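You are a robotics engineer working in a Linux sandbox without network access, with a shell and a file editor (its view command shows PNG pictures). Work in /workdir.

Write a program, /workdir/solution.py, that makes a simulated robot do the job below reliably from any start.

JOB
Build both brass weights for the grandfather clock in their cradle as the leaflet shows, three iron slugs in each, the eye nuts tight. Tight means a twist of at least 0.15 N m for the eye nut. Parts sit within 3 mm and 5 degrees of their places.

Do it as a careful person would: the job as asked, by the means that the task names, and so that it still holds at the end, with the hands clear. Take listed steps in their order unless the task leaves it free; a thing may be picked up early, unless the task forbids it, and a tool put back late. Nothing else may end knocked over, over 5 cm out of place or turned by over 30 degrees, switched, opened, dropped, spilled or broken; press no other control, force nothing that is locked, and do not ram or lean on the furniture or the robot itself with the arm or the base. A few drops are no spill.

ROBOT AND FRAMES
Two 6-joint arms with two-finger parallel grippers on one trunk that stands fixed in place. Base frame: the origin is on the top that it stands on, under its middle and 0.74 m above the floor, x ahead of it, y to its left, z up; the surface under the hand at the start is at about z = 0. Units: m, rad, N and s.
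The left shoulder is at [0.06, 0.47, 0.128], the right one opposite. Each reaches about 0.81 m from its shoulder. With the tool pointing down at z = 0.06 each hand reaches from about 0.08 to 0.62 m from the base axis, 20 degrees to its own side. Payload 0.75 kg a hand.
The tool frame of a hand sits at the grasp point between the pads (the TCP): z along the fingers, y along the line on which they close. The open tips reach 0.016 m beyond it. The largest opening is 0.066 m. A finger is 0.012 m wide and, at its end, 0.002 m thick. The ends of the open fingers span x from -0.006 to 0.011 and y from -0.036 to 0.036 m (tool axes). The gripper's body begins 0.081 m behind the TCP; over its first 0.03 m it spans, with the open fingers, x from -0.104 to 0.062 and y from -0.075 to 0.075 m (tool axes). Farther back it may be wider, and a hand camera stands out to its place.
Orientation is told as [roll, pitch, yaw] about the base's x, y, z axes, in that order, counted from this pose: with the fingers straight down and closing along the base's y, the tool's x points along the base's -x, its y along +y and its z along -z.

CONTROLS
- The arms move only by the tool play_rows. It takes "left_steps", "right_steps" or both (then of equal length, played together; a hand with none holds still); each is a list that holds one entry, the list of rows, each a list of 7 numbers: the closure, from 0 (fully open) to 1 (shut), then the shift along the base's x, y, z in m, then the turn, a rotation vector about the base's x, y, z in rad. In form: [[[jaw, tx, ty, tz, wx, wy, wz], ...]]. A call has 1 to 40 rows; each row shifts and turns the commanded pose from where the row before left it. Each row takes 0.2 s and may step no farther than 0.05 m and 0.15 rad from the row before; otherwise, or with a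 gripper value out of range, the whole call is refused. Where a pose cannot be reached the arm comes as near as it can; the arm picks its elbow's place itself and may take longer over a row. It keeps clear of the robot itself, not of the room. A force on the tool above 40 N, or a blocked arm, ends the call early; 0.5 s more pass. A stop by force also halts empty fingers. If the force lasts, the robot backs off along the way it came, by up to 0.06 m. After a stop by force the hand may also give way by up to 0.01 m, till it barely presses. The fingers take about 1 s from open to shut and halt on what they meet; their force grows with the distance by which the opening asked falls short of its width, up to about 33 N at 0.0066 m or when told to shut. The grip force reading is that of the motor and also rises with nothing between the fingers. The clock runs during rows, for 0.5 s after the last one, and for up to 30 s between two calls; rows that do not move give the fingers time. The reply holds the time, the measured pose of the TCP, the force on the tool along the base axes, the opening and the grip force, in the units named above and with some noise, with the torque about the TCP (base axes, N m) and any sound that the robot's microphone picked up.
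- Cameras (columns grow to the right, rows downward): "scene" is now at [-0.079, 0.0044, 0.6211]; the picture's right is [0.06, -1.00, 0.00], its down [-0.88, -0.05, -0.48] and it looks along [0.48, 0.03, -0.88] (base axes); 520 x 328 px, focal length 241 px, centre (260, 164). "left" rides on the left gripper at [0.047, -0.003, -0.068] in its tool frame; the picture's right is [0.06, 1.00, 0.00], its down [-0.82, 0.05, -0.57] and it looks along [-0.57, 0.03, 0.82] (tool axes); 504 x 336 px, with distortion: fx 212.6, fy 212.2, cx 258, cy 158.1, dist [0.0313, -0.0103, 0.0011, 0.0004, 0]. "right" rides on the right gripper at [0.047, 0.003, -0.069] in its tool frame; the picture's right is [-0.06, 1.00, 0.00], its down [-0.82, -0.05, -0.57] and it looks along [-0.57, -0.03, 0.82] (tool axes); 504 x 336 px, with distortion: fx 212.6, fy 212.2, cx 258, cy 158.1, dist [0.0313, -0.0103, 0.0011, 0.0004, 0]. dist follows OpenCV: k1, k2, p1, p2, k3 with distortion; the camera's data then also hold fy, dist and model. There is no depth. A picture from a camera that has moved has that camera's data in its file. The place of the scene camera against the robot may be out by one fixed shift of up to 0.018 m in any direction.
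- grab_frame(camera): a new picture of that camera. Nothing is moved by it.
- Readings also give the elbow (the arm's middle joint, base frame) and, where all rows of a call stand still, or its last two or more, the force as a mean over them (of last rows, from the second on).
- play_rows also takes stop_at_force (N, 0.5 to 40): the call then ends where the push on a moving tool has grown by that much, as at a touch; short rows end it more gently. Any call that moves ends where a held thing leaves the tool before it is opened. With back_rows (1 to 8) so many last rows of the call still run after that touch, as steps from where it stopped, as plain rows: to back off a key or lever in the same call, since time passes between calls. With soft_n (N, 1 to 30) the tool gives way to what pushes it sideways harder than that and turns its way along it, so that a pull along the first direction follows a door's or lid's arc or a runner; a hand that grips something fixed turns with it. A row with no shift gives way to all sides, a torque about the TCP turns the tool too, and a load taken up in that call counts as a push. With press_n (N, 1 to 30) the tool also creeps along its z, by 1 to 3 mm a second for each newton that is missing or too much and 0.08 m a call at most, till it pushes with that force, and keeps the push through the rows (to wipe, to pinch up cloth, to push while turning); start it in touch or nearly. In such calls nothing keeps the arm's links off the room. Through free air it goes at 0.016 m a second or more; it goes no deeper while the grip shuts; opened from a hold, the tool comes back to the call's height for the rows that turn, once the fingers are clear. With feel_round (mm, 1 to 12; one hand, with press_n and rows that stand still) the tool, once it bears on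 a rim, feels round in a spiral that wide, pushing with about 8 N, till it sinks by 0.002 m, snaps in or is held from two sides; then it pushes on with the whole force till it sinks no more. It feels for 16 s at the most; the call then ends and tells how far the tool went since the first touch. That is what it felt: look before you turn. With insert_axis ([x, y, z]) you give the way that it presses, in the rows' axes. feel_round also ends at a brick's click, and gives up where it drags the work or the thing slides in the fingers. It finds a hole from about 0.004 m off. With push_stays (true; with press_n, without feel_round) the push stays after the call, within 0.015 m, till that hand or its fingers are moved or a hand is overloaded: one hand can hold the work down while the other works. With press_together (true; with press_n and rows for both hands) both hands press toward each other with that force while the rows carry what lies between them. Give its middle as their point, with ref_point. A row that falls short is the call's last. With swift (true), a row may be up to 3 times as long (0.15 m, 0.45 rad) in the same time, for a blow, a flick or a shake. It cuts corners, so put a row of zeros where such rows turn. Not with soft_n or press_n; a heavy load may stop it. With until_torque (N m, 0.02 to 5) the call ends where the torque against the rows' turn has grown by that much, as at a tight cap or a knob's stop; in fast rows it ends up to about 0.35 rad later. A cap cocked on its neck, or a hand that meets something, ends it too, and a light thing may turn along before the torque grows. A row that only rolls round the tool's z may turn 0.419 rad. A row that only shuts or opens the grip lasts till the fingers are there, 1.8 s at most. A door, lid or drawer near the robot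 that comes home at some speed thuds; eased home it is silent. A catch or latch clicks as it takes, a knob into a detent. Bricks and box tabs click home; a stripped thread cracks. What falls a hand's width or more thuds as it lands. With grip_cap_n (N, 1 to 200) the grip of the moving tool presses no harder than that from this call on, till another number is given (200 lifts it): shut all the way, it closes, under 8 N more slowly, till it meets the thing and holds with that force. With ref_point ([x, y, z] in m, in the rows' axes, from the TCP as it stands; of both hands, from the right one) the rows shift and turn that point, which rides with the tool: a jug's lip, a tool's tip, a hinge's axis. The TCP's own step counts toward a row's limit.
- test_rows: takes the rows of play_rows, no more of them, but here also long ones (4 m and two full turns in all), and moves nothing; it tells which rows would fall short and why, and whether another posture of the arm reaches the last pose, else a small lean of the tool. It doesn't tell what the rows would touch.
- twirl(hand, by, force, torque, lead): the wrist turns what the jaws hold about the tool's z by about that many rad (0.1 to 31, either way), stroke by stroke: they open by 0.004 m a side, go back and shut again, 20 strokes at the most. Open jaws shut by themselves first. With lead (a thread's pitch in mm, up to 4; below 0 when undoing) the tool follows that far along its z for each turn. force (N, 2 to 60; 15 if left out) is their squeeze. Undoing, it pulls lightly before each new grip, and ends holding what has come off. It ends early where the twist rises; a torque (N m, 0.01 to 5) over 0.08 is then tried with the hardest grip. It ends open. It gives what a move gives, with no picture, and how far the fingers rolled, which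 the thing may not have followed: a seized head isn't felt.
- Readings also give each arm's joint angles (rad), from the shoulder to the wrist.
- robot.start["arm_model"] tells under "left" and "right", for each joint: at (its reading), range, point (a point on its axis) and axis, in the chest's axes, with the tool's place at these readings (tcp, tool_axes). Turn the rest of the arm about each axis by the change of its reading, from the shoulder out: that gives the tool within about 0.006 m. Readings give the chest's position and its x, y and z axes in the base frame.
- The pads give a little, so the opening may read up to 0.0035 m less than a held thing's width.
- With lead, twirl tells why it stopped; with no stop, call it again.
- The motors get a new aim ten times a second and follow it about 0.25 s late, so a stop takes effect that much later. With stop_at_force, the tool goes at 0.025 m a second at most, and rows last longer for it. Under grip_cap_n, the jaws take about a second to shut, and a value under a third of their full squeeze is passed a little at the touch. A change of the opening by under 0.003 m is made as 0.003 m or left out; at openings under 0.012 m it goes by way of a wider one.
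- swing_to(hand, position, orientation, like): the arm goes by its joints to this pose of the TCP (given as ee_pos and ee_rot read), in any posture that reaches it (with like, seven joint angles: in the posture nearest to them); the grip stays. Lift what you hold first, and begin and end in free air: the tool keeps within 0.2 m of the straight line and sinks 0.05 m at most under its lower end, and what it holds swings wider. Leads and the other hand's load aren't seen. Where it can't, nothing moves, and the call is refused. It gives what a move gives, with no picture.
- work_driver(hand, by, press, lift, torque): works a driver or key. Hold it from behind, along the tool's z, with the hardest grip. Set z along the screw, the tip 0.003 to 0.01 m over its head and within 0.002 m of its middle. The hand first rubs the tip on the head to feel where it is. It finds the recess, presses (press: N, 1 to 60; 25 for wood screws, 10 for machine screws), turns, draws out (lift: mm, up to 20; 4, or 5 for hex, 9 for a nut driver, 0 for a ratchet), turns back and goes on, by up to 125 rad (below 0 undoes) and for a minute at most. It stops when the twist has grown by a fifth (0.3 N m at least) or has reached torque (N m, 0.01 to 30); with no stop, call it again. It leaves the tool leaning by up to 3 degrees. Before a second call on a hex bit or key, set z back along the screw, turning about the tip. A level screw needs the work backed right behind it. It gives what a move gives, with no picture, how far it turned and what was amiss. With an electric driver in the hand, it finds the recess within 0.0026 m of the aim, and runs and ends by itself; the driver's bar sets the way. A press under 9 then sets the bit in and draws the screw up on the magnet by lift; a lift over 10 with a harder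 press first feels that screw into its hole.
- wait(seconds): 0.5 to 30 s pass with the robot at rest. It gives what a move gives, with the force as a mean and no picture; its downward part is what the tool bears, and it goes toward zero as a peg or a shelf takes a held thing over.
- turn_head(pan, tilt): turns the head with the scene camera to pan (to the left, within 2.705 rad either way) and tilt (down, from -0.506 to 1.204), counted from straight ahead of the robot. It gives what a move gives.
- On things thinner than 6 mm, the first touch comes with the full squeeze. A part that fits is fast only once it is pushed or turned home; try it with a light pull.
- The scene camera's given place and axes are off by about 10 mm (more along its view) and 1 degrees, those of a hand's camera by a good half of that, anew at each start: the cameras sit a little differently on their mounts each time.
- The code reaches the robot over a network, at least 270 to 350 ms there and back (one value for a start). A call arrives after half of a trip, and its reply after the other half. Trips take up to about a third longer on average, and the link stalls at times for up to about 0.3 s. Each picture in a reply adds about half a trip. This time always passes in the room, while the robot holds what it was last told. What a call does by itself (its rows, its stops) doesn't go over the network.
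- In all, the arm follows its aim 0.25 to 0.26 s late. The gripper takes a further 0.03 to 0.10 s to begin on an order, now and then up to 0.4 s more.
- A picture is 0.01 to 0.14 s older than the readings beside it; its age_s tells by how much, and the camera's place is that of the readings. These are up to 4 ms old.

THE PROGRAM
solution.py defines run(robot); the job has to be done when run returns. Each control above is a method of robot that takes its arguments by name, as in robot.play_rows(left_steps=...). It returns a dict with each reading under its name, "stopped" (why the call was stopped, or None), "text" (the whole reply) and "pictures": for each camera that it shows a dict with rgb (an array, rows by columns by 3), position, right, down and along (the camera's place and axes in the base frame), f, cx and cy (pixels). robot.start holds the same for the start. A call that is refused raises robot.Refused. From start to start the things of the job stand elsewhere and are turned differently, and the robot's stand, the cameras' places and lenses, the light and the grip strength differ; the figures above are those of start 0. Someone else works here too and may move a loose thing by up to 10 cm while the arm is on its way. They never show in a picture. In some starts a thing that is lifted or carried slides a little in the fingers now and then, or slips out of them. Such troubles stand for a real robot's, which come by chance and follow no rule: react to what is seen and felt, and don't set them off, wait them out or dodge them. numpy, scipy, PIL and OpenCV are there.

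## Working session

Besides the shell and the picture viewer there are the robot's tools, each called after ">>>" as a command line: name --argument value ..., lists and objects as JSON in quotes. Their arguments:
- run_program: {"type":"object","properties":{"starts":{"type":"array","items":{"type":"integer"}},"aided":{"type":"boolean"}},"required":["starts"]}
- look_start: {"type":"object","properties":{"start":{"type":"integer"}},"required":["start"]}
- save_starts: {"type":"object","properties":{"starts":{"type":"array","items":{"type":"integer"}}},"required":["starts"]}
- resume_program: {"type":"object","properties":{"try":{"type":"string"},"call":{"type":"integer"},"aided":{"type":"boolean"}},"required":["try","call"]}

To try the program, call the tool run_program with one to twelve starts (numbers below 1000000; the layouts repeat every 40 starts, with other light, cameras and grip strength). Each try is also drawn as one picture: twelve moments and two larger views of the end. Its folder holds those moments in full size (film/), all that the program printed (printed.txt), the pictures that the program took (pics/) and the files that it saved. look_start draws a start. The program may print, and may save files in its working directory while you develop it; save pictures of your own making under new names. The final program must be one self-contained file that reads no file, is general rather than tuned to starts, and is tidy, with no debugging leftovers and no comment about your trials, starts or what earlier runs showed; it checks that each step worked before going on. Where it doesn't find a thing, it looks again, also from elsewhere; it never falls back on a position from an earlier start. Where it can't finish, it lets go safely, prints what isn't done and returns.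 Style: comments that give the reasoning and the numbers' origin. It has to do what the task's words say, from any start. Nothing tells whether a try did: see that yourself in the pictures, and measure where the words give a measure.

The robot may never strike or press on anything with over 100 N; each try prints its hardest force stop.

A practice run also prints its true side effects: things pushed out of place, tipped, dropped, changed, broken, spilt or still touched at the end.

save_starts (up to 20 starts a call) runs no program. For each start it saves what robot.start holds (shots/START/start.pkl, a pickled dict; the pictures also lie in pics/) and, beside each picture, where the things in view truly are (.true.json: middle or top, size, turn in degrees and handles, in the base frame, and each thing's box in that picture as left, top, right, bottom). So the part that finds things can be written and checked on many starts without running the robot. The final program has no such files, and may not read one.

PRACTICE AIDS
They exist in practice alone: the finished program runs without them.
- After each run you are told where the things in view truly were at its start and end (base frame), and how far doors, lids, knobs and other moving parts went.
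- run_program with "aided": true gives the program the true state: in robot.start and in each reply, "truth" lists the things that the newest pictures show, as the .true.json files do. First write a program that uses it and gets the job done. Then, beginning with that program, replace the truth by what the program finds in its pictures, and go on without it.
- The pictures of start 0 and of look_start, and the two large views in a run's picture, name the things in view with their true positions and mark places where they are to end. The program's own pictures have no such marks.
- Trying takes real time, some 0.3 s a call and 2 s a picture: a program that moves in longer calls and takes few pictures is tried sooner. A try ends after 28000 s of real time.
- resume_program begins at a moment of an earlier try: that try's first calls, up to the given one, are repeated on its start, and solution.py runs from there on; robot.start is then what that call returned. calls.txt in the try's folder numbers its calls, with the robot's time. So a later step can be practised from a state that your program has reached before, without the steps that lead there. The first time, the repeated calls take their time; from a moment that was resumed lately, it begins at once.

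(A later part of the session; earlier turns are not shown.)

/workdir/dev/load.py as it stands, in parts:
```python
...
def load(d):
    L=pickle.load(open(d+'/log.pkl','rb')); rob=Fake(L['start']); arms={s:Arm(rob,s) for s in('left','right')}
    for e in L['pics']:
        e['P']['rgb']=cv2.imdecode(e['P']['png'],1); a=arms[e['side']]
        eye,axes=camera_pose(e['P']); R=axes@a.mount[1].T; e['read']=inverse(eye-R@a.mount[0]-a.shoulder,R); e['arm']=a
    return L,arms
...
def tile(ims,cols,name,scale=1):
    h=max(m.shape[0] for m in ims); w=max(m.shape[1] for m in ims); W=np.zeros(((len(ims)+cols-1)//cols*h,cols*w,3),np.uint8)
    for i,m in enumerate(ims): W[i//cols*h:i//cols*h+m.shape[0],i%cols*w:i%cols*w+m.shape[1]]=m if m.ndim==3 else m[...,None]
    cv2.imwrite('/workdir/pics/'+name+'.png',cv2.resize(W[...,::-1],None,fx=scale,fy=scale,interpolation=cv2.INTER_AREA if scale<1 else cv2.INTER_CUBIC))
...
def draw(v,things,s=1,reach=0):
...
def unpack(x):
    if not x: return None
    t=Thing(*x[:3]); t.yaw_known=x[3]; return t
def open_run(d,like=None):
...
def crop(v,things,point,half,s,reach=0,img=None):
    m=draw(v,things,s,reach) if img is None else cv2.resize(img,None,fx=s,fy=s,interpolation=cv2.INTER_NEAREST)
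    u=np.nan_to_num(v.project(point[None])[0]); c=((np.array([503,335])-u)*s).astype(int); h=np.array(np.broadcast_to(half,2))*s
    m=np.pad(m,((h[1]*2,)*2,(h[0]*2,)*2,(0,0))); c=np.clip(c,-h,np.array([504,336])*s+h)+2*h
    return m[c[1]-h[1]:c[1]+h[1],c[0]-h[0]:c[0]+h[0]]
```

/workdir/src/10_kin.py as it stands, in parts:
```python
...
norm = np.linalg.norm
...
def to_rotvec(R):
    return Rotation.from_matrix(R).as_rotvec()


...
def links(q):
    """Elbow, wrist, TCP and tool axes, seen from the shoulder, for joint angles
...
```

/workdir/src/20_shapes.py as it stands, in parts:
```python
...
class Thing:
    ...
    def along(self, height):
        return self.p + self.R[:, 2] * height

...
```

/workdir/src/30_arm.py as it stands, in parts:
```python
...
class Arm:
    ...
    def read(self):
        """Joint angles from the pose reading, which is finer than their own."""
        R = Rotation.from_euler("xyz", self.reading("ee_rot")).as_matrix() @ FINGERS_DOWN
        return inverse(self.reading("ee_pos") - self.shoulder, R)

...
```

```bash
cd /workdir; cat > /tmp/a.py <<'E'
import pickle,numpy as np
np.set_printoptions(precision=1,suppress=True,linewidth=200)
L=pickle.load(open('runs/028_start81/log.pkl','rb')); X=L['exp']
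c0,r0=X[0][1],X[0][2]; print((c0-r0)*1000)
for i,(t,c,r,j,f) in enumerate(X):
    if i<6 or i<126 and i%1==0 and t in(1,2) or t in (3,4) and i%2==0 or t in(11,12) and i%1==0 and i<222: print(t,'cmd',(c-c0)*1000,'read',(r-r0)*1000,'F',f)
E
python /tmp/a.py | awk '{$1=$1};1' | head -150
```

```text
[ -7.2 -51.3 38.6 21.9 -37.4 -12.8]
still cmd [0. 0. 0. 0. 0. 0.] read [0. 0. 0. 0. 0. 0.] F [-1.4 6.4 -7. ]
still cmd [0. 0. 0. 0. 0. 0.] read [0. 0. 0. 0. 0. 0.] F [-1.3 5.6 -5.7]
still cmd [0. 0. 0. 0. 0. 0.] read [-0.2 1.9 -3.8 -0.1 1.7 0.8] F [-1.9 5.7 -6.2]
still cmd [0. 0. 0. 0. 0. 0.] read [-0.5 3.9 -7.7 -0.2 3.5 1.6] F [-1. 4.9 -5.7]
still cmd [0. 0. 0. 0. 0. 0.] read [ -0.5 5.4 -10.2 -0.3 4.4 2.1] F [-1.3 5.1 -6.3]
still cmd [0. 0. 0. 0. 0. 0.] read [ -0.7 7.5 -14.3 -0.4 6.2 3. ] F [-1. 5. -5.6]
1 cmd [0. 6. 0. 0. 0. 0.] read [ -1. 7.2 58.9 -0.2 -31.1 -8.4] F [ 1. -1.2 -7. ]
1 cmd [ 0. 12. 0. 0. 0. 0.] read [ -0.6 2. 18.9 -1.9 -10.8 -2. ] F [-1.4 8.9 -7.5]
1 cmd [ 0. 18. 0. 0. 0. 0.] read [-1.4 12. 12.1 1.4 -7.8 -3.8] F [-1.8 6.5 -5.2]
1 cmd [ 0. 24. 0. 0. 0. 0.] read [-1. 27.9 -5.5 -0.3 -2.6 2. ] F [-1.4 6.8 -5.7]
1 cmd [ 0. 30. 0. 0. 0. 0.] read [ -1.3 49.2 -17.4 2.2 -0.9 5.4] F [ 1.9 -5.8 -4. ]
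1 cmd [ 0. 36. 0. 0. 0. 0.] read [ -1.8 47.8 -23.9 2.7 6.6 4.2] F [-1.8 6.6 -4.9]
1 cmd [ 0. 42. 0. 0. 0. 0.] read [ -1.8 57.3 -34.6 -0.3 11.5 11.8] F [-1.7 5.9 -6.3]
1 cmd [ 0. 48. 0. 0. 0. 0.] read [ -1.1 42.1 32. 1.5 -21.4 -0.8] F [ 0.1 -0.6 -4.8]
1 cmd [ 0. 54. 0. 0. 0. 0.] read [ -2.5 49.7 23.1 3.7 -12.3 -1.2] F [-1.6 6.5 -7.3]
1 cmd [ 0. 60. 0. 0. 0. 0.] read [ -2.2 68.5 -14.3 5.2 4. 3.1] F [-1.9 7. -6.9]
1 cmd [ 0. 66. 0. 0. 0. 0.] read [ -2.7 68.3 26.3 6.3 -17.8 -5.8] F [ 1.3 -3.8 -4.4]
1 cmd [ 0. 72. 0. 0. 0. 0.] read [-3.4 77.9 -9.2 7.3 2.3 -1. ] F [-1.5 7.6 -6.3]
1 cmd [ 0. 66. 0. 0. 0. 0.] read [ -3.6 89.9 -32.6 6. 12.1 4.8] F [-1. 0.2 -4.3]
1 cmd [ 0. 60. 0. 0. 0. 0.] read [ -3.6 75.8 34. 5. -19.3 -3.6] F [ 0.6 -0.9 -8. ]
1 cmd [ 0. 54. 0. 0. 0. 0.] read [ -3.5 74.3 -31.3 2. 9.2 10.1] F [-1. 1.4 -5.8]
1 cmd [ 0. 48. 0. 0. 0. 0.] read [ -4.1 80.1 -28.3 3.5 7.9 8.2] F [ 1.7 -6.7 -4.6]
1 cmd [ 0. 42. 0. 0. 0. 0.] read [ -4.1 61.9 23.7 4.8 -13.4 -3.2] F [ 3.4 -11.7 -3.6]
1 cmd [ 0. 36. 0. 0. 0. 0.] read [ -4.2 53.2 25.3 4.7 -12.8 -5.7] F [ 0.6 -1.8 -7. ]
1 cmd [ 0. 30. 0. 0. 0. 0.] read [ -4.4 51.2 -18.2 2. 7.7 5.5] F [-0.5 3.1 -6.5]
1 cmd [ 0. 24. 0. 0. 0. 0.] read [-3.6 nan nan nan nan nan] F [ 1. -3.5 -5.8]
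1 cmd [ 0. 18. 0. 0. 0. 0.] read [-3.9 nan nan nan nan nan] F [ 0.4 -3.4 -7.3]
1 cmd [ 0. 12. 0. 0. 0. 0.] read [ -4.2 71.7 -58.9 -4.5 21.8 21.8] F [ 0.5 -4.5 -7.7]
1 cmd [0. 6. 0. 0. 0. 0.] read [ -4. 68.4 -61.1 -4.8 19.9 24.5] F [ 1.4 -4.2 -9. ]
1 cmd [0. 0. 0. 0. 0. 0.] read [ -4.2 67.6 -73.6 -6.5 29.8 22.5] F [ 1.4 -4.5 -7.6]
1 cmd [ 0. -6. 0. 0. 0. 0.] read [ -4.5 52.3 -55.6 -4. 20.7 17.8] F [ 0.4 -4. -8.6]
1 cmd [ 0. -12. 0. 0. 0. 0.] read [ -4.3 47.2 -57.1 -4.8 21.6 18.3] F [ 1.6 -3.9 -8.9]
1 cmd [ 0. -18. 0. 0. 0. 0.] read [ -4.4 47.3 -67.9 -5.1 27.1 21.3] F [ 1.7 -3.5 -7.7]
1 cmd [ 0. -24. 0. 0. 0. 0.] read [ -4.7 48.7 -84. -4. 36.3 26.7] F [ 0.9 -2.9 -7.6]
1 cmd [ 0. -30. 0. 0. 0. 0.] read [-4.5 nan nan nan nan nan] F [ 0.4 0.2 -10.2]
1 cmd [ 0. -36. 0. 0. 0. 0.] read [ -5.1 2.4 -10.7 0.9 1.1 7.3] F [ -0.2 1.2 -10.5]
1 cmd [ 0. -42. 0. 0. 0. 0.] read [-4.6 nan nan nan nan nan] F [-0.3 -1.5 -6.8]
1 cmd [ 0. -48. 0. 0. 0. 0.] read [ -5.1 10.3 -63.7 -2.1 25.5 19.6] F [ 0.3 -1.5 -7.3]
1 cmd [ 0. -42. 0. 0. 0. 0.] read [ -5.1 -45.6 -8.4 0.3 -3.9 0.8] F [ 0.5 -2.6 -1.1]
1 cmd [ 0. -36. 0. 0. 0. 0.] read [ -5.4 -23.2 -8.2 1.9 -1.8 8.8] F [-1.3 3.3 -7.1]
1 cmd [ 0. -30. 0. 0. 0. 0.] read [-4.6 nan nan nan nan nan] F [ 0.4 0.6 -9.4]
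1 cmd [ 0. -24. 0. 0. 0. 0.] read [-4.4 nan nan nan nan nan] F [ 0. -0.6 -7.5]
1 cmd [ 0. -18. 0. 0. 0. 0.] read [ -4.4 14.1 -45.2 -3.4 12.1 18.8] F [ 0.1 1.7 -8.5]
1 cmd [ 0. -12. 0. 0. 0. 0.] read [ -4.2 2.8 -23. -1.2 3. 10.5] F [-0.3 1.6 -6. ]
1 cmd [ 0. -6. 0. 0. 0. 0.] read [ -4.5 8.5 -16.5 0.2 0.7 9.7] F [-0.5 2.5 -6.5]
1 cmd [0. 0. 0. 0. 0. 0.] read [ -4. 68.7 -83.2 -6.2 36. 30.4] F [ 0.7 -0.6 -8.3]
2 cmd [0. 0. 6. 0. 0. 0.] read [ -4.9 51.9 -59.8 -2.7 23.6 20.4] F [-0.2 1.7 -8.4]
2 cmd [ 0. 0. 12. 0. 0. 0.] read [ -4.7 57.1 -67.2 -2.7 27.4 22.8] F [-0.4 1.2 -8. ]
2 cmd [ 0. 0. 18. 0. 0. 0.] read [ -4.5 30. -22.3 -2.1 12.4 15.3] F [ 0.2 -1.4 -5. ]
2 cmd [ 0. 0. 24. 0. 0. 0.] read [ -4.6 50.2 -46.2 -4.7 27.7 28.8] F [-1. 2.3 -7.9]
2 cmd [ 0. 0. 30. 0. 0. 0.] read [-5.1 19.4 -8.1 -0.8 12.2 7.9] F [ 2.4 -7. 0.7]
2 cmd [ 0. 0. 36. 0. 0. 0.] read [-3.9 0.1 36.4 2.1 -4.5 1.3] F [ 2.3 -10.2 1.8]
2 cmd [ 0. 0. 42. 0. 0. 0.] read [-4.4 4. 32.9 2.4 -4.5 0.7] F [-0.3 1.2 -3.8]
2 cmd [ 0. 0. 48. 0. 0. 0.] read [ -4.6 63.6 -20.4 -3.4 24.7 25.4] F [ -0.6 4.2 -10.9]
2 cmd [ 0. 0. 54. 0. 0. 0.] read [-4.3 20.6 8.3 -2.4 17.5 19.7] F [ 3.3 -9. 1.6]
2 cmd [ 0. 0. 60. 0. 0. 0.] read [-4.6 13.9 30.5 0.3 6.3 11.1] F [ 2.6 -10.5 2.6]
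2 cmd [ 0. 0. 66. 0. 0. 0.] read [-4.4 9.8 46.8 -0.2 1.3 9.1] F [ 2.9 -8.9 1. ]
2 cmd [ 0. 0. 72. 0. 0. 0.] read [-4.2 10.5 49.8 -1.1 -0.2 8.2] F [ 3.3 -7.5 1.9]
2 cmd [ 0. 0. 66. 0. 0. 0.] read [-4.6 11.6 47.7 0.2 2.1 10.2] F [ 1.6 -7.2 0.3]
2 cmd [ 0. 0. 60. 0. 0. 0.] read [-3.5 14. 48.4 -2.1 0.1 13.2] F [ 1.8 -8.4 -1.6]
2 cmd [ 0. 0. 54. 0. 0. 0.] read [-4.2 18.7 42.1 -1. 2.8 14. ] F [-0.3 2.6 -7.8]
2 cmd [ 0. 0. 48. 0. 0. 0.] read [-4.4 47.5 17.5 -0.6 9.2 15.5] F [-1.1 3. -9.9]
2 cmd [ 0. 0. 42. 0. 0. 0.] read [-4. 13.5 13.9 0.6 5.5 14.1] F [ 2.9 -7.5 1.4]
2 cmd [ 0. 0. 36. 0. 0. 0.] read [ -4.2 57.5 -17.5 -3.4 20.7 24.7] F [ -1.6 6. -12.5]
2 cmd [ 0. 0. 30. 0. 0. 0.] read [ -4.7 62.9 -54.5 -7.8 35.8 27.6] F [ 0.4 -4.4 -4.6]
2 cmd [ 0. 0. 24. 0. 0. 0.] read [-5. 24.9 -9.9 -3.1 13.7 17.7] F [ 1.5 -5. -0.8]
2 cmd [ 0. 0. 18. 0. 0. 0.] read [ -4.1 48.8 -20.6 -5.3 16.8 21.4] F [ 0. 3.1 -11.3]
2 cmd [ 0. 0. 12. 0. 0. 0.] read [-4.1 14.7 -3.7 0.7 4.2 9.2] F [ 1. -4.7 -0.4]
2 cmd [0. 0. 6. 0. 0. 0.] read [ -4.7 19.3 -11.9 1. 8.3 12.5] F [ 0.9 -4.5 -1.8]
2 cmd [0. 0. 0. 0. 0. 0.] read [ -4.1 19.7 -21.2 -1.8 2. 12.3] F [ 1.4 -5.4 -2.2]
2 cmd [ 0. 0. -6. 0. 0. 0.] read [ -4.6 48.2 -42.9 -5.7 13.5 21.8] F [ 0.1 0.2 -9.9]
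2 cmd [ 0. 0. -12. 0. 0. 0.] read [ -5. 53.6 -43. -0.4 15.1 21. ] F [ 0.9 -1.7 -7.6]
2 cmd [ 0. 0. -18. 0. 0. 0.] read [-4.5 nan nan nan nan nan] F [ 1.8 -1.6 -7.1]
2 cmd [ 0. 0. -24. 0. 0. 0.] read [ -4.3 46.7 -68.6 -4.4 20.3 20.7] F [ 1.2 -1.7 -7. ]
2 cmd [ 0. 0. -30. 0. 0. 0.] read [-4.9 nan nan nan nan nan] F [-0.1 -1.4 -6.3]
2 cmd [ 0. 0. -36. 0. 0. 0.] read [-4.9 nan nan nan nan nan] F [ 0.2 -0.4 -9.2]
2 cmd [ 0. 0. -42. 0. 0. 0.] read [ -4.5 39.3 -59.4 -4.5 9. 14.7] F [ 1.5 -1.2 -6.3]
2 cmd [ 0. 0. -48. 0. 0. 0.] read [-4.7 nan nan nan nan nan] F [ 0.3 -1.6 -8.5]
2 cmd [ 0. 0. -42. 0. 0. 0.] read [-4.6 nan nan nan nan nan] F [ 1. -2. -7.7]
2 cmd [ 0. 0. -36. 0. 0. 0.] read [ -4.9 44.2 -75.3 -3.2 14.6 16.9] F [ 0.2 -1.3 -6.8]
2 cmd [ 0. 0. -30. 0. 0. 0.] read [ -4.4 28.7 -42.5 -1.9 -1.5 5.8] F [-0.5 1. -8.8]
2 cmd [ 0. 0. -24. 0. 0. 0.] read [ -5.1 -1.8 -18.6 2.3 -5.5 1.3] F [ 1.9 -6.2 1.8]
2 cmd [ 0. 0. -18. 0. 0. 0.] read [ -4.6 1.7 -11.7 2.2 -8.5 2.9] F [ 1.9 -5.3 1. ]
2 cmd [ 0. 0. -12. 0. 0. 0.] read [ -4.7 46. -40.8 -3.4 11.8 14.7] F [ 0.4 -2.4 -8.5]
2 cmd [ 0. 0. -6. 0. 0. 0.] read [-4.4 7.8 -0. 1. -7.3 7.2] F [-0.9 2.7 -9.7]
2 cmd [0. 0. 0. 0. 0. 0.] read [ -4.6 47. -33.5 1.1 5.9 13.4] F [ 0.2 1.5 -9.8]
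3 cmd [0. 0. 0. 6. 0. 0.] read [ -3.9 23.4 -24. 2. 6.9 7.5] F [ 1.6 -5.2 -2.4]
3 cmd [ 0. 0. 0. 18. 0. 0.] read [ -4.8 52.2 -43.9 11.4 11.9 20.8] F [ 0. 2.1 -10. ]
3 cmd [ 0. 0. 0. 30. 0. 0.] read [ -4.6 12.6 -17.4 22.3 1.5 8.6] F [ 1.5 -6.2 -0.6]
3 cmd [ 0. 0. 0. 42. 0. 0.] read [ -4.8 71. -86.2 32.1 34.8 33.7] F [ 0.6 -2.3 -7.3]
3 cmd [ 0. 0. 0. 54. 0. 0.] read [ -4.7 59.2 -66.2 41.5 26.2 28. ] F [ 0.2 -1.5 -7.1]
3 cmd [ 0. 0. 0. 66. 0. 0.] read [ -5. 46.1 -47.4 57.6 13.5 19.8] F [ 1.1 -2.8 -5.6]
3 cmd [ 0. 0. 0. 66. 0. 0.] read [-4.5 nan nan nan nan nan] F [ 0.5 1.4 -7.9]
3 cmd [ 0. 0. 0. 54. 0. 0.] read [ -4.4 51.8 -50.7 51.7 18.8 25.4] F [-0.3 -1.3 -6.3]
3 cmd [ 0. 0. 0. 42. 0. 0.] read [ -5.4 63.3 -75.7 43.6 29.1 30.9] F [ 0.5 -1.3 -6.5]
3 cmd [ 0. 0. 0. 30. 0. 0.] read [-5.4 nan nan nan nan nan] F [-0.2 -1.7 -7.3]
3 cmd [ 0. 0. 0. 18. 0. 0.] read [ -5.3 50. -57.3 19.2 21.4 24.3] F [ 0. -1.2 -6. ]
3 cmd [0. 0. 0. 6. 0. 0.] read [ -5.3 64.4 -93.7 9.1 37.6 31.2] F [ 0.9 -0.9 -5.8]
3 cmd [ 0. 0. 0. -6. 0. 0.] read [-5.2 -4.7 12.5 2.6 -8. -4.3] F [ 2. -8.2 1.8]
3 cmd [ 0. 0. 0. -18. 0. 0.] read [ -5.2 45.6 -34.8 -11.1 13.4 15.6] F [ 1.2 -2.9 -6.5]
3 cmd [ 0. 0. 0. -30. 0. 0.] read [ -4.9 26.8 -16.7 -23.6 2.8 7.8] F [-1.2 2.4 -8.7]
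3 cmd [ 0. 0. 0. -42. 0. 0.] read [ -5.7 55. -52.8 -36.8 18.4 16.8] F [ 0.7 -1.5 -8.6]
3 cmd [ 0. 0. 0. -42. 0. 0.] read [ -5.1 42.8 -30.8 -44.4 8. 11.6] F [ 1. -1.7 -9.1]
3 cmd [ 0. 0. 0. -30. 0. 0.] read [ -5. 28.2 -34.2 -32.2 13.9 7.2] F [ 1.3 -4.8 -1.9]
3 cmd [ 0. 0. 0. -18. 0. 0.] read [ -4.8 30.9 -47.6 -20.7 19.6 15.2] F [ 1.7 -3.8 -2.7]
3 cmd [ 0. 0. 0. -6. 0. 0.] read [-6. nan nan nan nan nan] F [ 0.6 -2.5 -7.4]
4 cmd [0. 0. 0. 0. 6. 0.] read [ -5.1 63.8 -73.4 -8.3 31.7 25.4] F [ 0.7 -0.9 -8.4]
4 cmd [ 0. 0. 0. 0. 18. 0.] read [ -5.3 75.2 -99.8 -7.9 56. 31.8] F [-0.2 -1.7 -7.7]
4 cmd [ 0. 0. 0. 0. 30. 0.] read [ -4.7 41.2 -40.2 -5.7 37.4 15.5] F [-1. 0.6 -8.8]
4 cmd [ 0. 0. 0. 0. 42. 0.] read [ -4.8 24.1 -11.9 -2.5 42.6 10.4] F [-1. 2.4 -8.3]
4 cmd [ 0. 0. 0. 0. 54. 0.] read [-5.3 nan nan nan nan nan] F [ 1.5 -2.2 -6. ]
4 cmd [ 0. 0. 0. 0. 66. 0.] read [-5.1 2.8 9.4 3.1 53.6 -2.4] F [ 0.8 -2.3 -3.1]
4 cmd [ 0. 0. 0. 0. 66. 0.] read [ -5.4 50.3 -39.4 -1.4 80.9 22. ] F [-0.2 0.1 -9. ]
4 cmd [ 0. 0. 0. 0. 54. 0.] read [ -4.9 66.6 -74.9 -2.7 87.6 26.9] F [ 0.2 -1.9 -9.7]
4 cmd [ 0. 0. 0. 0. 42. 0.] read [-5.2 nan nan nan nan nan] F [ 0.5 -2.1 -7.1]
4 cmd [ 0. 0. 0. 0. 30. 0.] read [-5.5 nan nan nan nan nan] F [ 0.6 -1.5 -6.1]
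4 cmd [ 0. 0. 0. 0. 18. 0.] read [ -5.5 56.8 -56.9 -0.8 44.3 24.7] F [ 0.6 -1.5 -7.4]
4 cmd [0. 0. 0. 0. 6. 0.] read [ -5.5 64.4 -80.3 -3.4 38.4 28.9] F [-0.3 -0.4 -7.7]
4 cmd [ 0. 0. 0. 0. -6. 0.] read [ -4.9 51.4 -62.1 -7.1 23.8 23.9] F [-0.3 -1.1 -6.6]
4 cmd [ 0. 0. 0. 0. -18. 0.] read [ -4.8 51.5 -46.7 -4.1 5.9 23.7] F [ 0.4 -2. -8.2]
4 cmd [ 0. 0. 0. 0. -30. 0.] read [-5. nan nan nan nan nan] F [ 0.2 -2.3 -6.7]
4 cmd [ 0. 0. 0. 0. -42. 0.] read [ -3.9 53.3 -67.5 -8.1 -9.7 27.4] F [ 0.2 -1.7 -5.4]
4 cmd [ 0. 0. 0. 0. -42. 0.] read [ -5.2 17.2 -31.3 1.5 -30.8 5.9] F [ 1.7 -5.8 0.3]
4 cmd [ 0. 0. 0. 0. -30. 0.] read [ -3.8 40.7 -36.1 -5.8 -21.3 20.5] F [ 0. 0.9 -8.8]
4 cmd [ 0. 0. 0. 0. -18. 0.] read [ -4.8 13.2 -17.9 0.5 -19.2 9. ] F [ 1.8 -7.1 -0.4]
4 cmd [ 0. 0. 0. 0. -6. 0.] read [ -4.9 55.4 -50. -4.4 12.1 23.5] F [ 0.2 -2.1 -8.8]
11 cmd [ 0. -30. 0. 0. 0. 0.] read [ -9.2 20.2 -45.5 -1.1 18.5 15.2] F [ 1.5 -4.4 -6.6]
11 cmd [ 0. -60. 0. 0. 0. 0.] read [ -7.9 -15.4 -13.1 -2.3 3.9 7.1] F [ 1. -4.5 -7.2]
11 cmd [ 0. -90. 0. 0. 0. 0.] read [ -8.3 -35.7 -61.1 -1.5 25.1 20. ] F [ 0.6 -5.5 -6.3]
11 cmd [ 0. -120. 0. 0. 0. 0.] read [ -7.8 -58. -66.6 -0.3 26.8 23.6] F [ 0.5 -4.8 -7.9]
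11 cmd [ 0. -90. 0. 0. 0. 0.] read [ -7.8 -100.5 82.4 0.4 -37.7 -11.1] F [ 3.5 -10.8 -2.7]
11 cmd [ 0. -60. 0. 0. 0. 0.] read [ -6.9 -72.7 29.6 4.9 -13.8 -7.7] F [ 1.4 -4.3 -1.7]
11 cmd [ 0. -30. 0. 0. 0. 0.] read [ -6.7 -45.2 23.9 0.3 -12.1 -2.7] F [-2.2 2.8 -5.9]
11 cmd [0. 0. 0. 0. 0. 0.] read [ -6.5 -3.8 21.5 0.2 -13.6 2. ] F [ 1.2 -6.2 -1.8]
11 cmd [ 0. -30. 0. 0. 0. 0.] read [ -6.6 6.3 -41.4 -1.1 12.6 14.8] F [ 0.4 -1.7 -5.3]
11 cmd [ 0. -60. 0. 0. 0. 0.] read [-6.3 nan nan nan nan nan] F [ 0.8 -3.9 -6.6]
11 cmd [ 0. -90. 0. 0. 0. 0.] read [ -6.3 -25.1 -72.3 -4. 27.1 23.5] F [ 1.2 -3.5 -6.5]
11 cmd [ 0. -120. 0. 0. 0. 0.] read [ -7.2 -56.5 -71.1 -0.4 28.9 23.1] F [ 0.7 -3.9 -7. ]
11 cmd [ 0. -90. 0. 0. 0. 0.] read [ -6.3 -90.5 62.9 -0.3 -28.2 -4.1] F [ 0.3 -1.5 -7.1]
11 cmd [ 0. -60. 0. 0. 0. 0.] read [ -5.4 -86. 62.8 5.2 -30.8 -9.8] F [-2.8 9. -8.2]
11 cmd [ 0. -30. 0. 0. 0. 0.] read [ -5.7 -18.4 -22.3 0.7 9.6 5.1] F [-0.3 3.8 -6.1]
11 cmd [0. 0. 0. 0. 0. 0.] read [ -5.8 -28.5 53.8 3.8 -26.3 -9.5] F [-1.9 10.1 -8.7]
```

```bash
cd /workdir; cat > /tmp/a.py <<'E'
exec(open('dev/load.py').read())
np.set_printoptions(precision=1,suppress=True,linewidth=200)
L=pickle.load(open('runs/028_start81/log.pkl','rb')); X=L['exp']
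print(X[0][1].round(3).tolist(),X[0][2].round(3).tolist(),X[0][3].tolist())
for i,(t,c,r,j,f) in enumerate(X):
    j=np.delete(j,2)
    if t in(0,) or i<7 or t==3 and i%3==0: print(t,'cmd',(c-X[0][1])[[0,3]]*1000,'raw',(j-np.delete(X[0][3],2))*1000,'dp',((links(r)[2]-links(c)[2])*1000),to_rotvec(links(np.nan_to_num(r))[3]@links(c)[3].T)*1000)
E
python /tmp/a.py | awk '{$1=$1};1'; grep -n "" runs/028_start81/diag.txt | head -5
```

```text
[-1.304, 0.778, 0.343, 0.555, 1.297, -0.803] [-1.296, 0.829, 0.305, 0.533, 1.334, -0.79] [1.297, 0.833, 0.0, 0.297, -0.532, 1.339, 0.787]
still cmd [0. 0.] raw [0. 0. 0. 0. 0. 0.] dp [ 2.7 -2.2 -24.6] [43.7 33.5 7.1]
still cmd [0. 0.] raw [0. 0. 0. 0. 0. 0.] dp [ 2.7 -2.2 -24.6] [43.7 33.5 7.1]
still cmd [0. 0.] raw [0. 1. 0. 0. 0. 0.] dp [ 2.6 -2.3 -24.6] [43.7 33.5 7.1]
still cmd [0. 0.] raw [ 0. 1. -2. 0. 0. 0.] dp [ 2.5 -2.4 -24.6] [43.7 33.5 7.1]
still cmd [0. 0.] raw [ 0. 1. -2. 0. 0. 0.] dp [ 2.5 -2.5 -24.7] [43.7 33.5 7.1]
still cmd [0. 0.] raw [ 0. 1. -2. 0. 0. 0.] dp [ 2.4 -2.6 -24.7] [43.7 33.5 7.1]
1 cmd [0. 0.] raw [ 0. 5. 64. 0. -35. 11.] dp [ 2.4 -6.6 -44.7] [72.4 39.8 -2.4]
3 cmd [ 0. 12.] raw [ 3. 99. -138. 0. 54. -47.] dp [ 0.8 -9.7 -43.7] [74.3 38.2 -7.6]
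3 cmd [ 0. 30.] raw [ 3. 101. -194. -14. 76. -56.] dp [ -0.5 -5.8 -27. ] [43.7 36.2 -4.5]
3 cmd [ 0. 48.] raw [ 3. 85. -117. -33. 47. -42.] dp [nan nan nan] [-1708.2 -1437.2 -348.4]
3 cmd [ 0. 66.] raw [ 3. 99. -154. -51. 57. -50.] dp [ 0.4 -9. -38.9] [63. 39.5 -4.6]
3 cmd [ 0. 60.] raw [ 3. 96. -189. -54. 69. -56.] dp [ 1.2 -5. -24.7] [42.5 25.5 1.6]
3 cmd [ 0. 42.] raw [ 5. 76. -103. -40. 40. -40.] dp [ 1.9 -8.1 -40.1] [73.8 30.2 -1.1]
3 cmd [ 0. 24.] raw [ 3. 94. -143. -21. 56. -49.] dp [ 1.7 -7.7 -38.7] [70.6 28.5 -2.7]
3 cmd [0. 6.] raw [ 5. 62. -89. -7. 35. -31.] dp [ 1.8 -6.7 -34.8] [64.9 26.9 0.7]
3 cmd [ 0. -12.] raw [ 5. 104. -147. 15. 59. -50.] dp [nan nan nan] [-1735.1 -1449.4 -281.1]
3 cmd [ 0. -30.] raw [ 5. 106. -177. 31. 73. -47.] dp [ 1.7 -6.5 -35.4] [62.5 28. 0.2]
3 cmd [ 0. -48.] raw [ 5. 104. -154. 50. 62. -42.] dp [ 1.6 -8.4 -41.5] [70.1 31.1 -4.2]
3 cmd [ 0. -30.] raw [ 5. 101. -180. 40. 78. -43.] dp [ 0.2 -5.8 -31.6] [53.3 36.2 1.4]
3 cmd [ 0. -12.] raw [ 5. 101. -157. 24. 66. -43.] dp [ 0.1 -8.2 -39.5] [66.9 40.2 -3.6]
0 cmd [6. 0.] raw [ 3. 99. -170. 12. 69. -50.] dp [ -2.4 -8. -34.5] [60.5 35.1 -8.3]
0 cmd [12. 0.] raw [ -5. 80. -103. 10. 43. -40.] dp [ -1.1 -9.6 -43.4] [ 77.7 39.8 -11.6]
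0 cmd [18. 0.] raw [ -9. 66. -89. 5. 38. -33.] dp [ -1.8 -8.9 -38.8] [70.3 35.8 -8.7]
0 cmd [24. 0.] raw [ -16. 90. -136. 8. 56. -42.] dp [ -1.1 -9.2 -39.2] [67. 37.6 -7.5]
0 cmd [30. 0.] raw [ -25. 87. -126. 10. 50. -40.] dp [ -0.3 -9. -38.9] [64.9 38.8 -7.8]
0 cmd [36. 0.] raw [ -28. 106. -215. 8. 87. -63.] dp [ -1.4 -4.9 -23.1] [42.2 27.5 -7.5]
0 cmd [42. 0.] raw [ -32. 89. -124. 7. 45. -37.] dp [ -2.2 -10.9 -40.6] [ 64.3 37.4 -10. ]
0 cmd [48. 0.] raw [ -42. 97. -135. 8. 56. -43.] dp [ -0.2 -9.5 -44.3] [74.9 43.2 -8.1]
0 cmd [54. 0.] raw [ -46. 102. -187. 10. 76. -56.] dp [ -1.9 -7.5 -30.8] [53.5 33.5 -8. ]
0 cmd [60. 0.] raw [ -54. 101. -177. 12. 71. -52.] dp [ -0.9 -7.4 -33.3] [56.2 38.1 -7.5]
0 cmd [66. 0.] raw [ -58. 109. -170. 10. 68. -56.] dp [ -0.8 -9.5 -40.7] [ 69.8 38.6 -11.2]
0 cmd [72. 0.] raw [ -61. 108. -184. 10. 73. -54.] dp [ -2.5 -9. -34.1] [ 55.8 36.5 -11.7]
0 cmd [66. 0.] raw [ -61. 97. -136. 8. 56. -42.] dp [ 1.6 -8.7 -43.7] [72.7 43.1 -2.9]
0 cmd [60. 0.] raw [ -61. 89. -119. 8. 47. -38.] dp [nan nan nan] [-1636.1 -1551.8 -292.2]
0 cmd [54. 0.] raw [ -54. 101. -196. 8. 80. -54.] dp [ 2.9 -3.7 -25.7] [43.8 30.8 2. ]
0 cmd [48. 0.] raw [ -47. 104. -161. 8. 66. -47.] dp [ 2.9 -7.3 -39.8] [65.9 39.4 -0.5]
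0 cmd [42. 0.] raw [ -42. 104. -159. 7. 64. -47.] dp [ 3.8 -6.8 -40.4] [68.6 38.1 1.5]
0 cmd [36. 0.] raw [ -33. 104. -170. 7. 71. -49.] dp [ 2.2 -6.3 -36.4] [62.7 36.9 1.5]
0 cmd [30. 0.] raw [ -30. 101. -147. 7. 62. -42.] dp [nan nan nan] [-1682.5 -1501.4 -292.6]
0 cmd [24. 0.] raw [ -23. 97. -142. 7. 59. -42.] dp [ 2.9 -7.7 -42.3] [71.4 40.3 1.1]
0 cmd [18. 0.] raw [ -18. 99. -182. 7. 71. -50.] dp [ 3.4 -4.8 -29.2] [48.7 29.9 3.8]
0 cmd [12. 0.] raw [ -12. 99. -135. 7. 54. -43.] dp [ 4.6 -7.9 -44.5] [74.7 37.1 -1. ]
0 cmd [6. 0.] raw [ -9. 102. -145. 8. 57. -45.] dp [ 5. -7.5 -44.2] [74.2 37. 1.2]
0 cmd [0. 0.] raw [ 0. 68. -81. 5. 33. -28.] dp [ 3.5 -7.2 -41.9] [72. 37.7 1.2]
0 cmd [-6. 0.] raw [ 5. 55. -77. 5. 29. -23.] dp [nan nan nan] [-1734.1 -1441.3 -291.7]
0 cmd [-12. 0.] raw [ 14. 52. -75. 5. 31. -21.] dp [nan nan nan] [-1744.8 -1428.6 -293.1]
0 cmd [-18. 0.] raw [ 19. 50. -74. 3. 29. -19.] dp [nan nan nan] [-1753.2 -1418.3 -293. ]
0 cmd [-24. 0.] raw [ 24. 47. -70. 3. 31. -19.] dp [ 2.4 -5. -31.9] [56.6 34.7 5.4]
0 cmd [-30. 0.] raw [ 31. 41. -67. 3. 29. -16.] dp [ 1.8 -4.1 -29.8] [53.7 35.8 7.6]
0 cmd [-36. 0.] raw [ 38. 36. -63. 1. 28. -16.] dp [ 1. -4.2 -27.5] [50.5 32.6 4.4]
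0 cmd [-42. 0.] raw [ 45. 34. -60. 1. 26. -14.] dp [ 1.2 -4.3 -26.5] [48.6 31.1 4.9]
0 cmd [-48. 0.] raw [ 50. 19. -35. -2. 15. -7.] dp [ 1.6 -3. -24.7] [47.1 30.5 8.4]
0 cmd [-42. 0.] raw [ 50. 8. -16. -2. 7. -7.] dp [ -2.1 -4.2 -24.6] [48.6 27.6 -1.5]
0 cmd [-36. 0.] raw [ 47. 10. -18. -2. 1. -7.] dp [ -3.7 -6.2 -24.5] [44.9 26.2 -7.5]
0 cmd [-30. 0.] raw [ 38. 10. 29. -4. -21. -3.] dp [ -1.6 -8.9 -39.3] [ 69.2 28.1 -11.4]
0 cmd [-24. 0.] raw [ 31. 10. -19. 0. 8. -7.] dp [ -2.5 -4.7 -25.3] [47.7 30.9 -2. ]
0 cmd [-18. 0.] raw [28. 8. 7. 0. -9. -3.] dp [ -2.9 -7.3 -31.2] [54.9 31.1 -6.5]
0 cmd [-12. 0.] raw [19. 8. 0. 0. -4. -2.] dp [ -1.2 -6. -28.5] [50.6 32.2 -2. ]
0 cmd [-6. 0.] raw [ 15. 8. 26. -2. -16. 2.] dp [ -2.9 -8.3 -37.5] [63.4 33.3 -8.2]
0 cmd [0. 0.] raw [ 9. 10. 36. -2. -25. 2.] dp [ -1.5 -9.4 -42.6] [ 71. 34.5 -11.7]
1:236 777 TEXT left hand out of reach, approached as far as the arm can: row 1 (row 1: the arm is stretched; short by 0.003 m and 0.017 rad)
```

```bash
cd /workdir; cat > dev/fric2.py <<'E'
exec(open('dev/load.py').read())
from scipy.optimize import least_squares
D=pickle.load(open('/tmp/fric.pkl','rb'))
def levers(q):
    el,wr,p,R=links(q+1e-6*np.eye(7,6))
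    return np.array([(x[:6,2]-x[6,2])/1e-6 for x in (el,wr,p)])
for j in range(6):
    S=[x for x in D if 0.008<abs(x['dq'][j])<0.4 and x['q'][2]>1.0 and norm(links(x['q'])[1][:2])>0.15 and np.isfinite(x['e']).all()]
    lv=np.array([levers(x['q'])[:,j] for x in S]); w=np.array([x['w'] for x in S]); s=np.sign([x['dq'][j] for x in S]); e=np.array([x['e'][j] for x in S])*1000
    def model(t):
        own=t[0]*lv[:,1]+t[1]*lv[:,2]; sag=own+t[2]*w*lv[:,2]
        return sag+s*(t[3]+t[4]*np.abs(sag))
    r=least_squares(lambda t:np.r_[model(t)-e,1e-3*t],[10,10,3,3,.3],loss='soft_l1',f_scale=3)
    res=model(r.x)-e; g=np.array([x['run']*2+(x['side']=='right') for x in S])
    print(j+1,len(S),r.x.round(2),'mad',np.median(np.abs(res)).round(1),'p90',np.percentile(np.abs(res),90).round(1),'by arm',[round(np.median((-res*s)[g==k])) for k in range(8) if (g==k).sum()>5])
    def model2(t):
        sag=(t[0]+w)*lv[:,2]*t[1]
        return sag+s*(t[2]+t[3]*np.abs(sag))
    r=least_squares(lambda t:np.r_[model2(t)-e,1e-3*t],[5,3,3,.3],loss='soft_l1',f_scale=3); res=model2(r.x)-e
    print('   simple',r.x.round(2),'mad',np.median(np.abs(res)).round(1),'p90',np.percentile(np.abs(res),90).round(1))
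E
OMP_NUM_THREADS=1 python dev/fric2.py; for s in 83 87 90; do grep "lower\|boss\|TROUBLE\|measure spindle" runs/027_start$s/diag.txt | grep -v slug | head -17 | sed 's/calls [0-9]* .* \([^ ]* [^ ]* [^ ]* [^ ]* [^ ]*\)$/... \1/' | cut -c1-170; echo; done
```

```text
1 74 [0.   0.   0.   5.17 0.  ] mad 2.5 p90 7.6 by arm [0, -1, 1, -1, 2]
   simple [0.   0.   5.17 0.  ] mad 2.5 p90 7.6
2 256 [30.58  5.04  5.79  1.88  0.5 ] mad 2.7 p90 10.2 by arm [-1, 1, 0, 1, -1, 2, -3, 0]
   simple [4.86 6.59 0.91 0.55] mad 3.0 p90 11.0
3 304 [20.15 11.79  1.93  9.64 -0.29] mad 3.9 p90 11.6 by arm [0, 1, 0, 2, -2, -2, 2, 1]
   simple [10.04  2.82  4.98  0.17] mad 4.1 p90 11.7
4 196 [ 0.   47.56 14.54  1.73  0.11] mad 3.3 p90 9.8 by arm [0, -1, 1, 2, -2, 0, 0, -2]
   simple [ 3.27 14.54  1.73  0.11] mad 3.3 p90 9.8
5 320 [ 0.   19.29 14.31  1.61  0.1 ] mad 3.7 p90 8.5 by arm [1, 1, -1, 4, -1, -1, 2, -3]
   simple [ 1.35 14.31  1.61  0.1 ] mad 3.7 p90 8.5
6 259 [0.   0.   0.   4.74 0.  ] mad 3.7 p90 9.6 by arm [1, -1, -1, 4, -3, 0, 1, -2]
   simple [0.   0.   4.74 0.  ] mad 3.7 p90 9.6
68 168    lower left left -1.3 err [-0.4, -0.3, -1.3] ... 26.1:-1.1,-1.1/0 5.9:-0.1,-1.7/0 1.0:-1.5,-0.6/-2 0.7:-1.1,-0.7/-1 -1.3:-0.4,-0.3/-2
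78 198    measure spindle [181.5, 88.0, 171.1] sup 347 0.93 pics [26, 27, 28, 29] err [1.5, 2.9, -1.5] tilt 3.2/0 yaw 171.3/6.0
78 198    boss err [1.5, 2.9, -1.5] tilt 3.2/0 yaw -167.8/6.0
85 221    measure spindle [180.9, 87.3, 125.1] sup 154 0.79 pics [30, 31, 32] err [2.9, -1.4, 0.4] tilt 4.0/3 yaw -90.0/84.0
95 237    lower left left 10.9 err [0.4, -0.5, 10.8] ... 10.8:-0.1,-0.5/0 10.9:-0.0,-0.9/3 10.9:-0.1,-0.9/5 10.9:-0.0,-1.1/8 10.9:0.1,-1.2/10
95 237 TROUBLE the spindle stuck 11 mm above its place
103 258    measure spindle [184.7, 90.6, 125.0] sup 225 0.93 pics [33, 34, 35] err [2.9, -0.2, 0.5] tilt 0.7/1 yaw -90.2/85.0
114 274    lower left left 11.2 err [0.2, 0.5, 11.0] ... 12.0:-0.1,0.0/1 11.3:0.2,0.3/3 11.2:0.3,0.3/6 11.2:0.4,0.1/8 11.2:0.4,-0.0/11
114 274 TROUBLE the spindle stuck 11 mm above its place
122 294    measure spindle [183.2, 88.8, 123.4] sup 232 0.94 pics [36, 37, 38] err [2.9, -0.1, -0.1] tilt 0.2/1 yaw -89.7/86.0
134 313    lower left left 11.0 err [0.3, 0.7, 5.0] ... 12.4:-0.4,0.1/2 11.9:-0.2,0.1/4 11.1:0.4,0.2/6 11.1:0.6,0.1/8 11.0:0.7,0.0/10
134 313 TROUBLE the spindle stuck 11 mm above its place
142 329    measure spindle [183.3, 88.4, 123.8] sup 275 0.95 pics [39, 40, 41] err [2.2, 0.5, 0.3] tilt 0.1/0 yaw -90.0/88.0
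151 344    lower left left 0.2 err [-0.2, 0.3, 0.2] ... 11.0:-0.0,0.6/0 7.0:-0.0,0.2/-1 4.1:-0.3,-0.0/-1 1.7:-0.6,-0.0/-1 0.2:-0.2,0.3/-0
167 374    lower right left 54.3 err [-1.8, -1.9, 56.5] calls 4 86.3:-0.2,0.2/3 72.4:0.4,-1.2/9 54.3:-1.3,-1.2/11
167 374 TROUBLE the fingers met something on their way to a spindle
190 435    lower right left -1.4 err [-0.6, 0.4, -1.4] ... 27.6:-0.2,-0.7/3 7.7:0.5,-0.6/3 4.3:-1.5,0.3/4 1.6:-1.3,1.1/3 -1.4:-0.6,0.4/3

68 165    lower left left 0.1 err [-0.0, -0.9, 0.1] ... 27.3:-0.7,-1.0/-0 6.1:-2.1,-0.6/-2 3.1:-0.3,0.2/-2 1.5:0.1,-0.6/-1 0.1:-0.0,-0.9/-1
78 185    measure spindle [382.9, -63.8, 171.4] sup 441 0.96 pics [26, 27, 28, 29] err [0.3, -3.0, 0.9] tilt 0.6/0 yaw 10.8/111.0
78 185    boss err [0.3, -3.0, 0.9] tilt 0.6/0 yaw 19.8/111.0
85 205    measure spindle [381.4, -64.6, 122.1] sup 296 0.94 pics [30, 31, 32] err [1.2, -2.9, 0.6] tilt 0.2/0 yaw -1.1/90.0
95 220    lower left left 0.1 err [0.3, 0.2, 0.1] ... 11.3:1.3,-1.4/3 6.2:0.7,-0.5/1 4.4:0.6,0.1/1 2.0:0.7,0.0/1 0.1:0.3,0.2/2
115 255    lower right left 0.3 err [-0.2, 0.9, 0.3] ... 26.0:-0.9,0.9/1 6.2:-0.3,0.2/1 2.1:-1.3,-0.7/-0 0.7:-0.5,1.1/1 0.3:-0.2,0.9/2
125 277    measure spindle [380.7, -182.4, 169.7] sup 393 0.92 pics [37, 38, 39, 40] err [0.3, -3.3, 0.2] tilt 0.4/0 yaw 39.2/116.0
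125 277    boss err [0.3, -3.3, 0.2] tilt 0.4/0 yaw 120.2/116.0
132 301    measure spindle [378.9, -184.8, 122.3] sup 183 0.84 pics [41, 42, 43] err [-3.2, -3.6, 1.7] tilt 1.4/0 yaw 89.3/85.0
142 315    lower right left 15.1 err [-1.5, -0.4, 14.8] ... 15.6:0.7,-0.7/3 15.1:1.3,0.6/5 15.3:2.0,2.2/7 15.2:2.1,1.7/10 15.1:2.2,1.2/12
142 315 TROUBLE the spindle stuck 15 mm above its place
150 335    measure spindle [386.6, -182.6, 122.4] sup 193 0.83 pics [44, 45, 46] err [-0.3, -3.7, 1.8] tilt 2.7/3 yaw 89.8/85.0
162 352    lower right left 1.3 err [-0.1, 0.6, 1.3] ... 4.6:0.1,0.2/-0 3.7:-0.1,-0.0/1 1.7:-0.1,0.2/2 1.3:-0.1,0.9/4 1.3:-0.1,0.8/5
177 381    lower right left -1.9 err [0.5, -1.3, -1.9] calls 4 16.9:1.3,1.5/1 4.1:0.9,0.6/1 1.7:0.5,-0.3/1 -1.9:0.5,-1.3/-0
203 424    lower right left 0.5 err [0.1, 0.2, 0.5] ... 45.7:-0.9,-0.8/4 25.4:-0.6,-0.2/4 5.2:-0.3,0.0/3 2.9:0.0,0.2/4 0.5:0.1,0.2/4
216 448    lower right left -0.2 err [-0.4, -0.3, -0.2] calls 3 19.2:0.7,0.5/1 3.7:-0.2,-0.5/1 -0.2:-0.4,-0.3/-0
220 456 TROUBLE the right arm was stopped: stopped in row 11 (right hand): the held thing left the tool; the commanded pose is now the measured one

70 172    lower right left 0.3 err [-0.9, -0.8, -0.7] ... 46.3:1.2,0.4/4 27.5:0.6,0.9/6 7.4:0.0,1.8/6 2.5:-0.2,0.9/4 0.3:-0.4,0.1/4
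80 196    measure spindle [335.7, -130.0, 168.2] sup 398 0.90 pics [26, 27, 28, 29] err [2.6, 2.5, -0.3] tilt 0.8/1 yaw 9.6/157.0
80 196    boss err [2.6, 2.5, -0.3] tilt 0.8/1 yaw 66.6/157.0
87 218    measure spindle [337.5, -128.5, 120.2] sup 187 0.78 pics [30, 31, 32] err [2.3, 3.4, 0.7] tilt 1.0/1 yaw 0.2/91.0
97 233    lower right left 0.1 err [-0.2, 0.4, 0.1] ... 8.1:-0.8,0.1/0 5.7:-0.7,0.4/0 3.2:-0.6,0.3/0 1.9:-0.6,0.4/1 0.1:-0.2,0.4/2
116 267    lower left left -3.6 err [-0.2, 1.3, -3.6] ... 46.5:0.9,-0.1/2 27.5:-0.6,1.1/3 6.2:0.2,0.7/2 2.1:0.1,0.9/-0 -3.6:-0.2,1.3/-3
126 294    measure spindle [335.0, -7.4, 166.7] sup 386 0.96 pics [37, 38, 39, 40] err [2.5, 2.9, 0.2] tilt 0.5/1 yaw -30.2/130.0
126 294    boss err [2.5, 2.9, 0.2] tilt 0.5/1 yaw 38.8/130.0
133 318    measure spindle [335.4, -9.3, 127.0] sup 235 0.95 pics [41, 42, 43] err [1.5, 3.6, -0.5] tilt 0.8/0 yaw 90.4/-178.0
144 334    lower left left 12.9 err [-1.2, 0.6, 12.9] ... 13.4:-1.2,-1.1/2 13.0:-0.6,-2.0/4 13.2:0.5,-3.2/7 13.2:0.5,-1.8/10 12.9:0.2,-1.0/12
144 334 TROUBLE the spindle stuck 13 mm above its place
152 350    measure spindle [336.7, -9.6, 127.3] sup 299 0.95 pics [44, 45, 46] err [1.8, 3.5, -0.3] tilt 2.0/2 yaw 91.1/-177.0
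164 368    lower left left -0.0 err [-0.0, 0.4, -0.0] ... 8.8:0.3,-0.9/1 5.6:0.1,-0.1/-0 3.4:-0.1,-0.1/0 1.6:0.1,-0.0/1 -0.0:-0.0,0.4/1
180 402    lower left left -0.5 err [-0.9, 1.6, -0.5] calls 4 14.5:-0.5,0.8/-1 5.6:-0.6,0.8/0 2.3:-0.5,1.1/-0 -0.5:-0.9,1.6/-1
217 486    lower left left 1.4 err [-1.1, -0.3, 1.4] ... 4.8:-0.5,-1.3/-1 1.5:-1.3,-0.0/-1 1.5:-1.3,-0.0/1 1.5:-1.1,-0.1/3 1.4:-1.1,-0.1/5
```

```bash
cd /workdir; cat > /tmp/a.py <<'E'
exec(open('dev/load.py').read())
ims=[]
for d,n in (('027_start83',26),('027_start83',30),('027_start87',41)):
    L=open_run(d)
    for e in L['events']:
        if e[0]=='measure' and e[1][0][0]==n:
            t=unpack(e[2]); V=L['views'](e[1])
            for v in V[-3:-1]: ims.append(crop(v,[t],t.along(.05),(60,75),2,2))
            ims.append(cv2.resize(draw(V[-1],[t],2,2)[:,250:758],(240,300),interpolation=cv2.INTER_AREA))
tile(ims,6,'dbg')
E
OMP_NUM_THREADS=1 python /tmp/a.py
```

```text
(no output)
```

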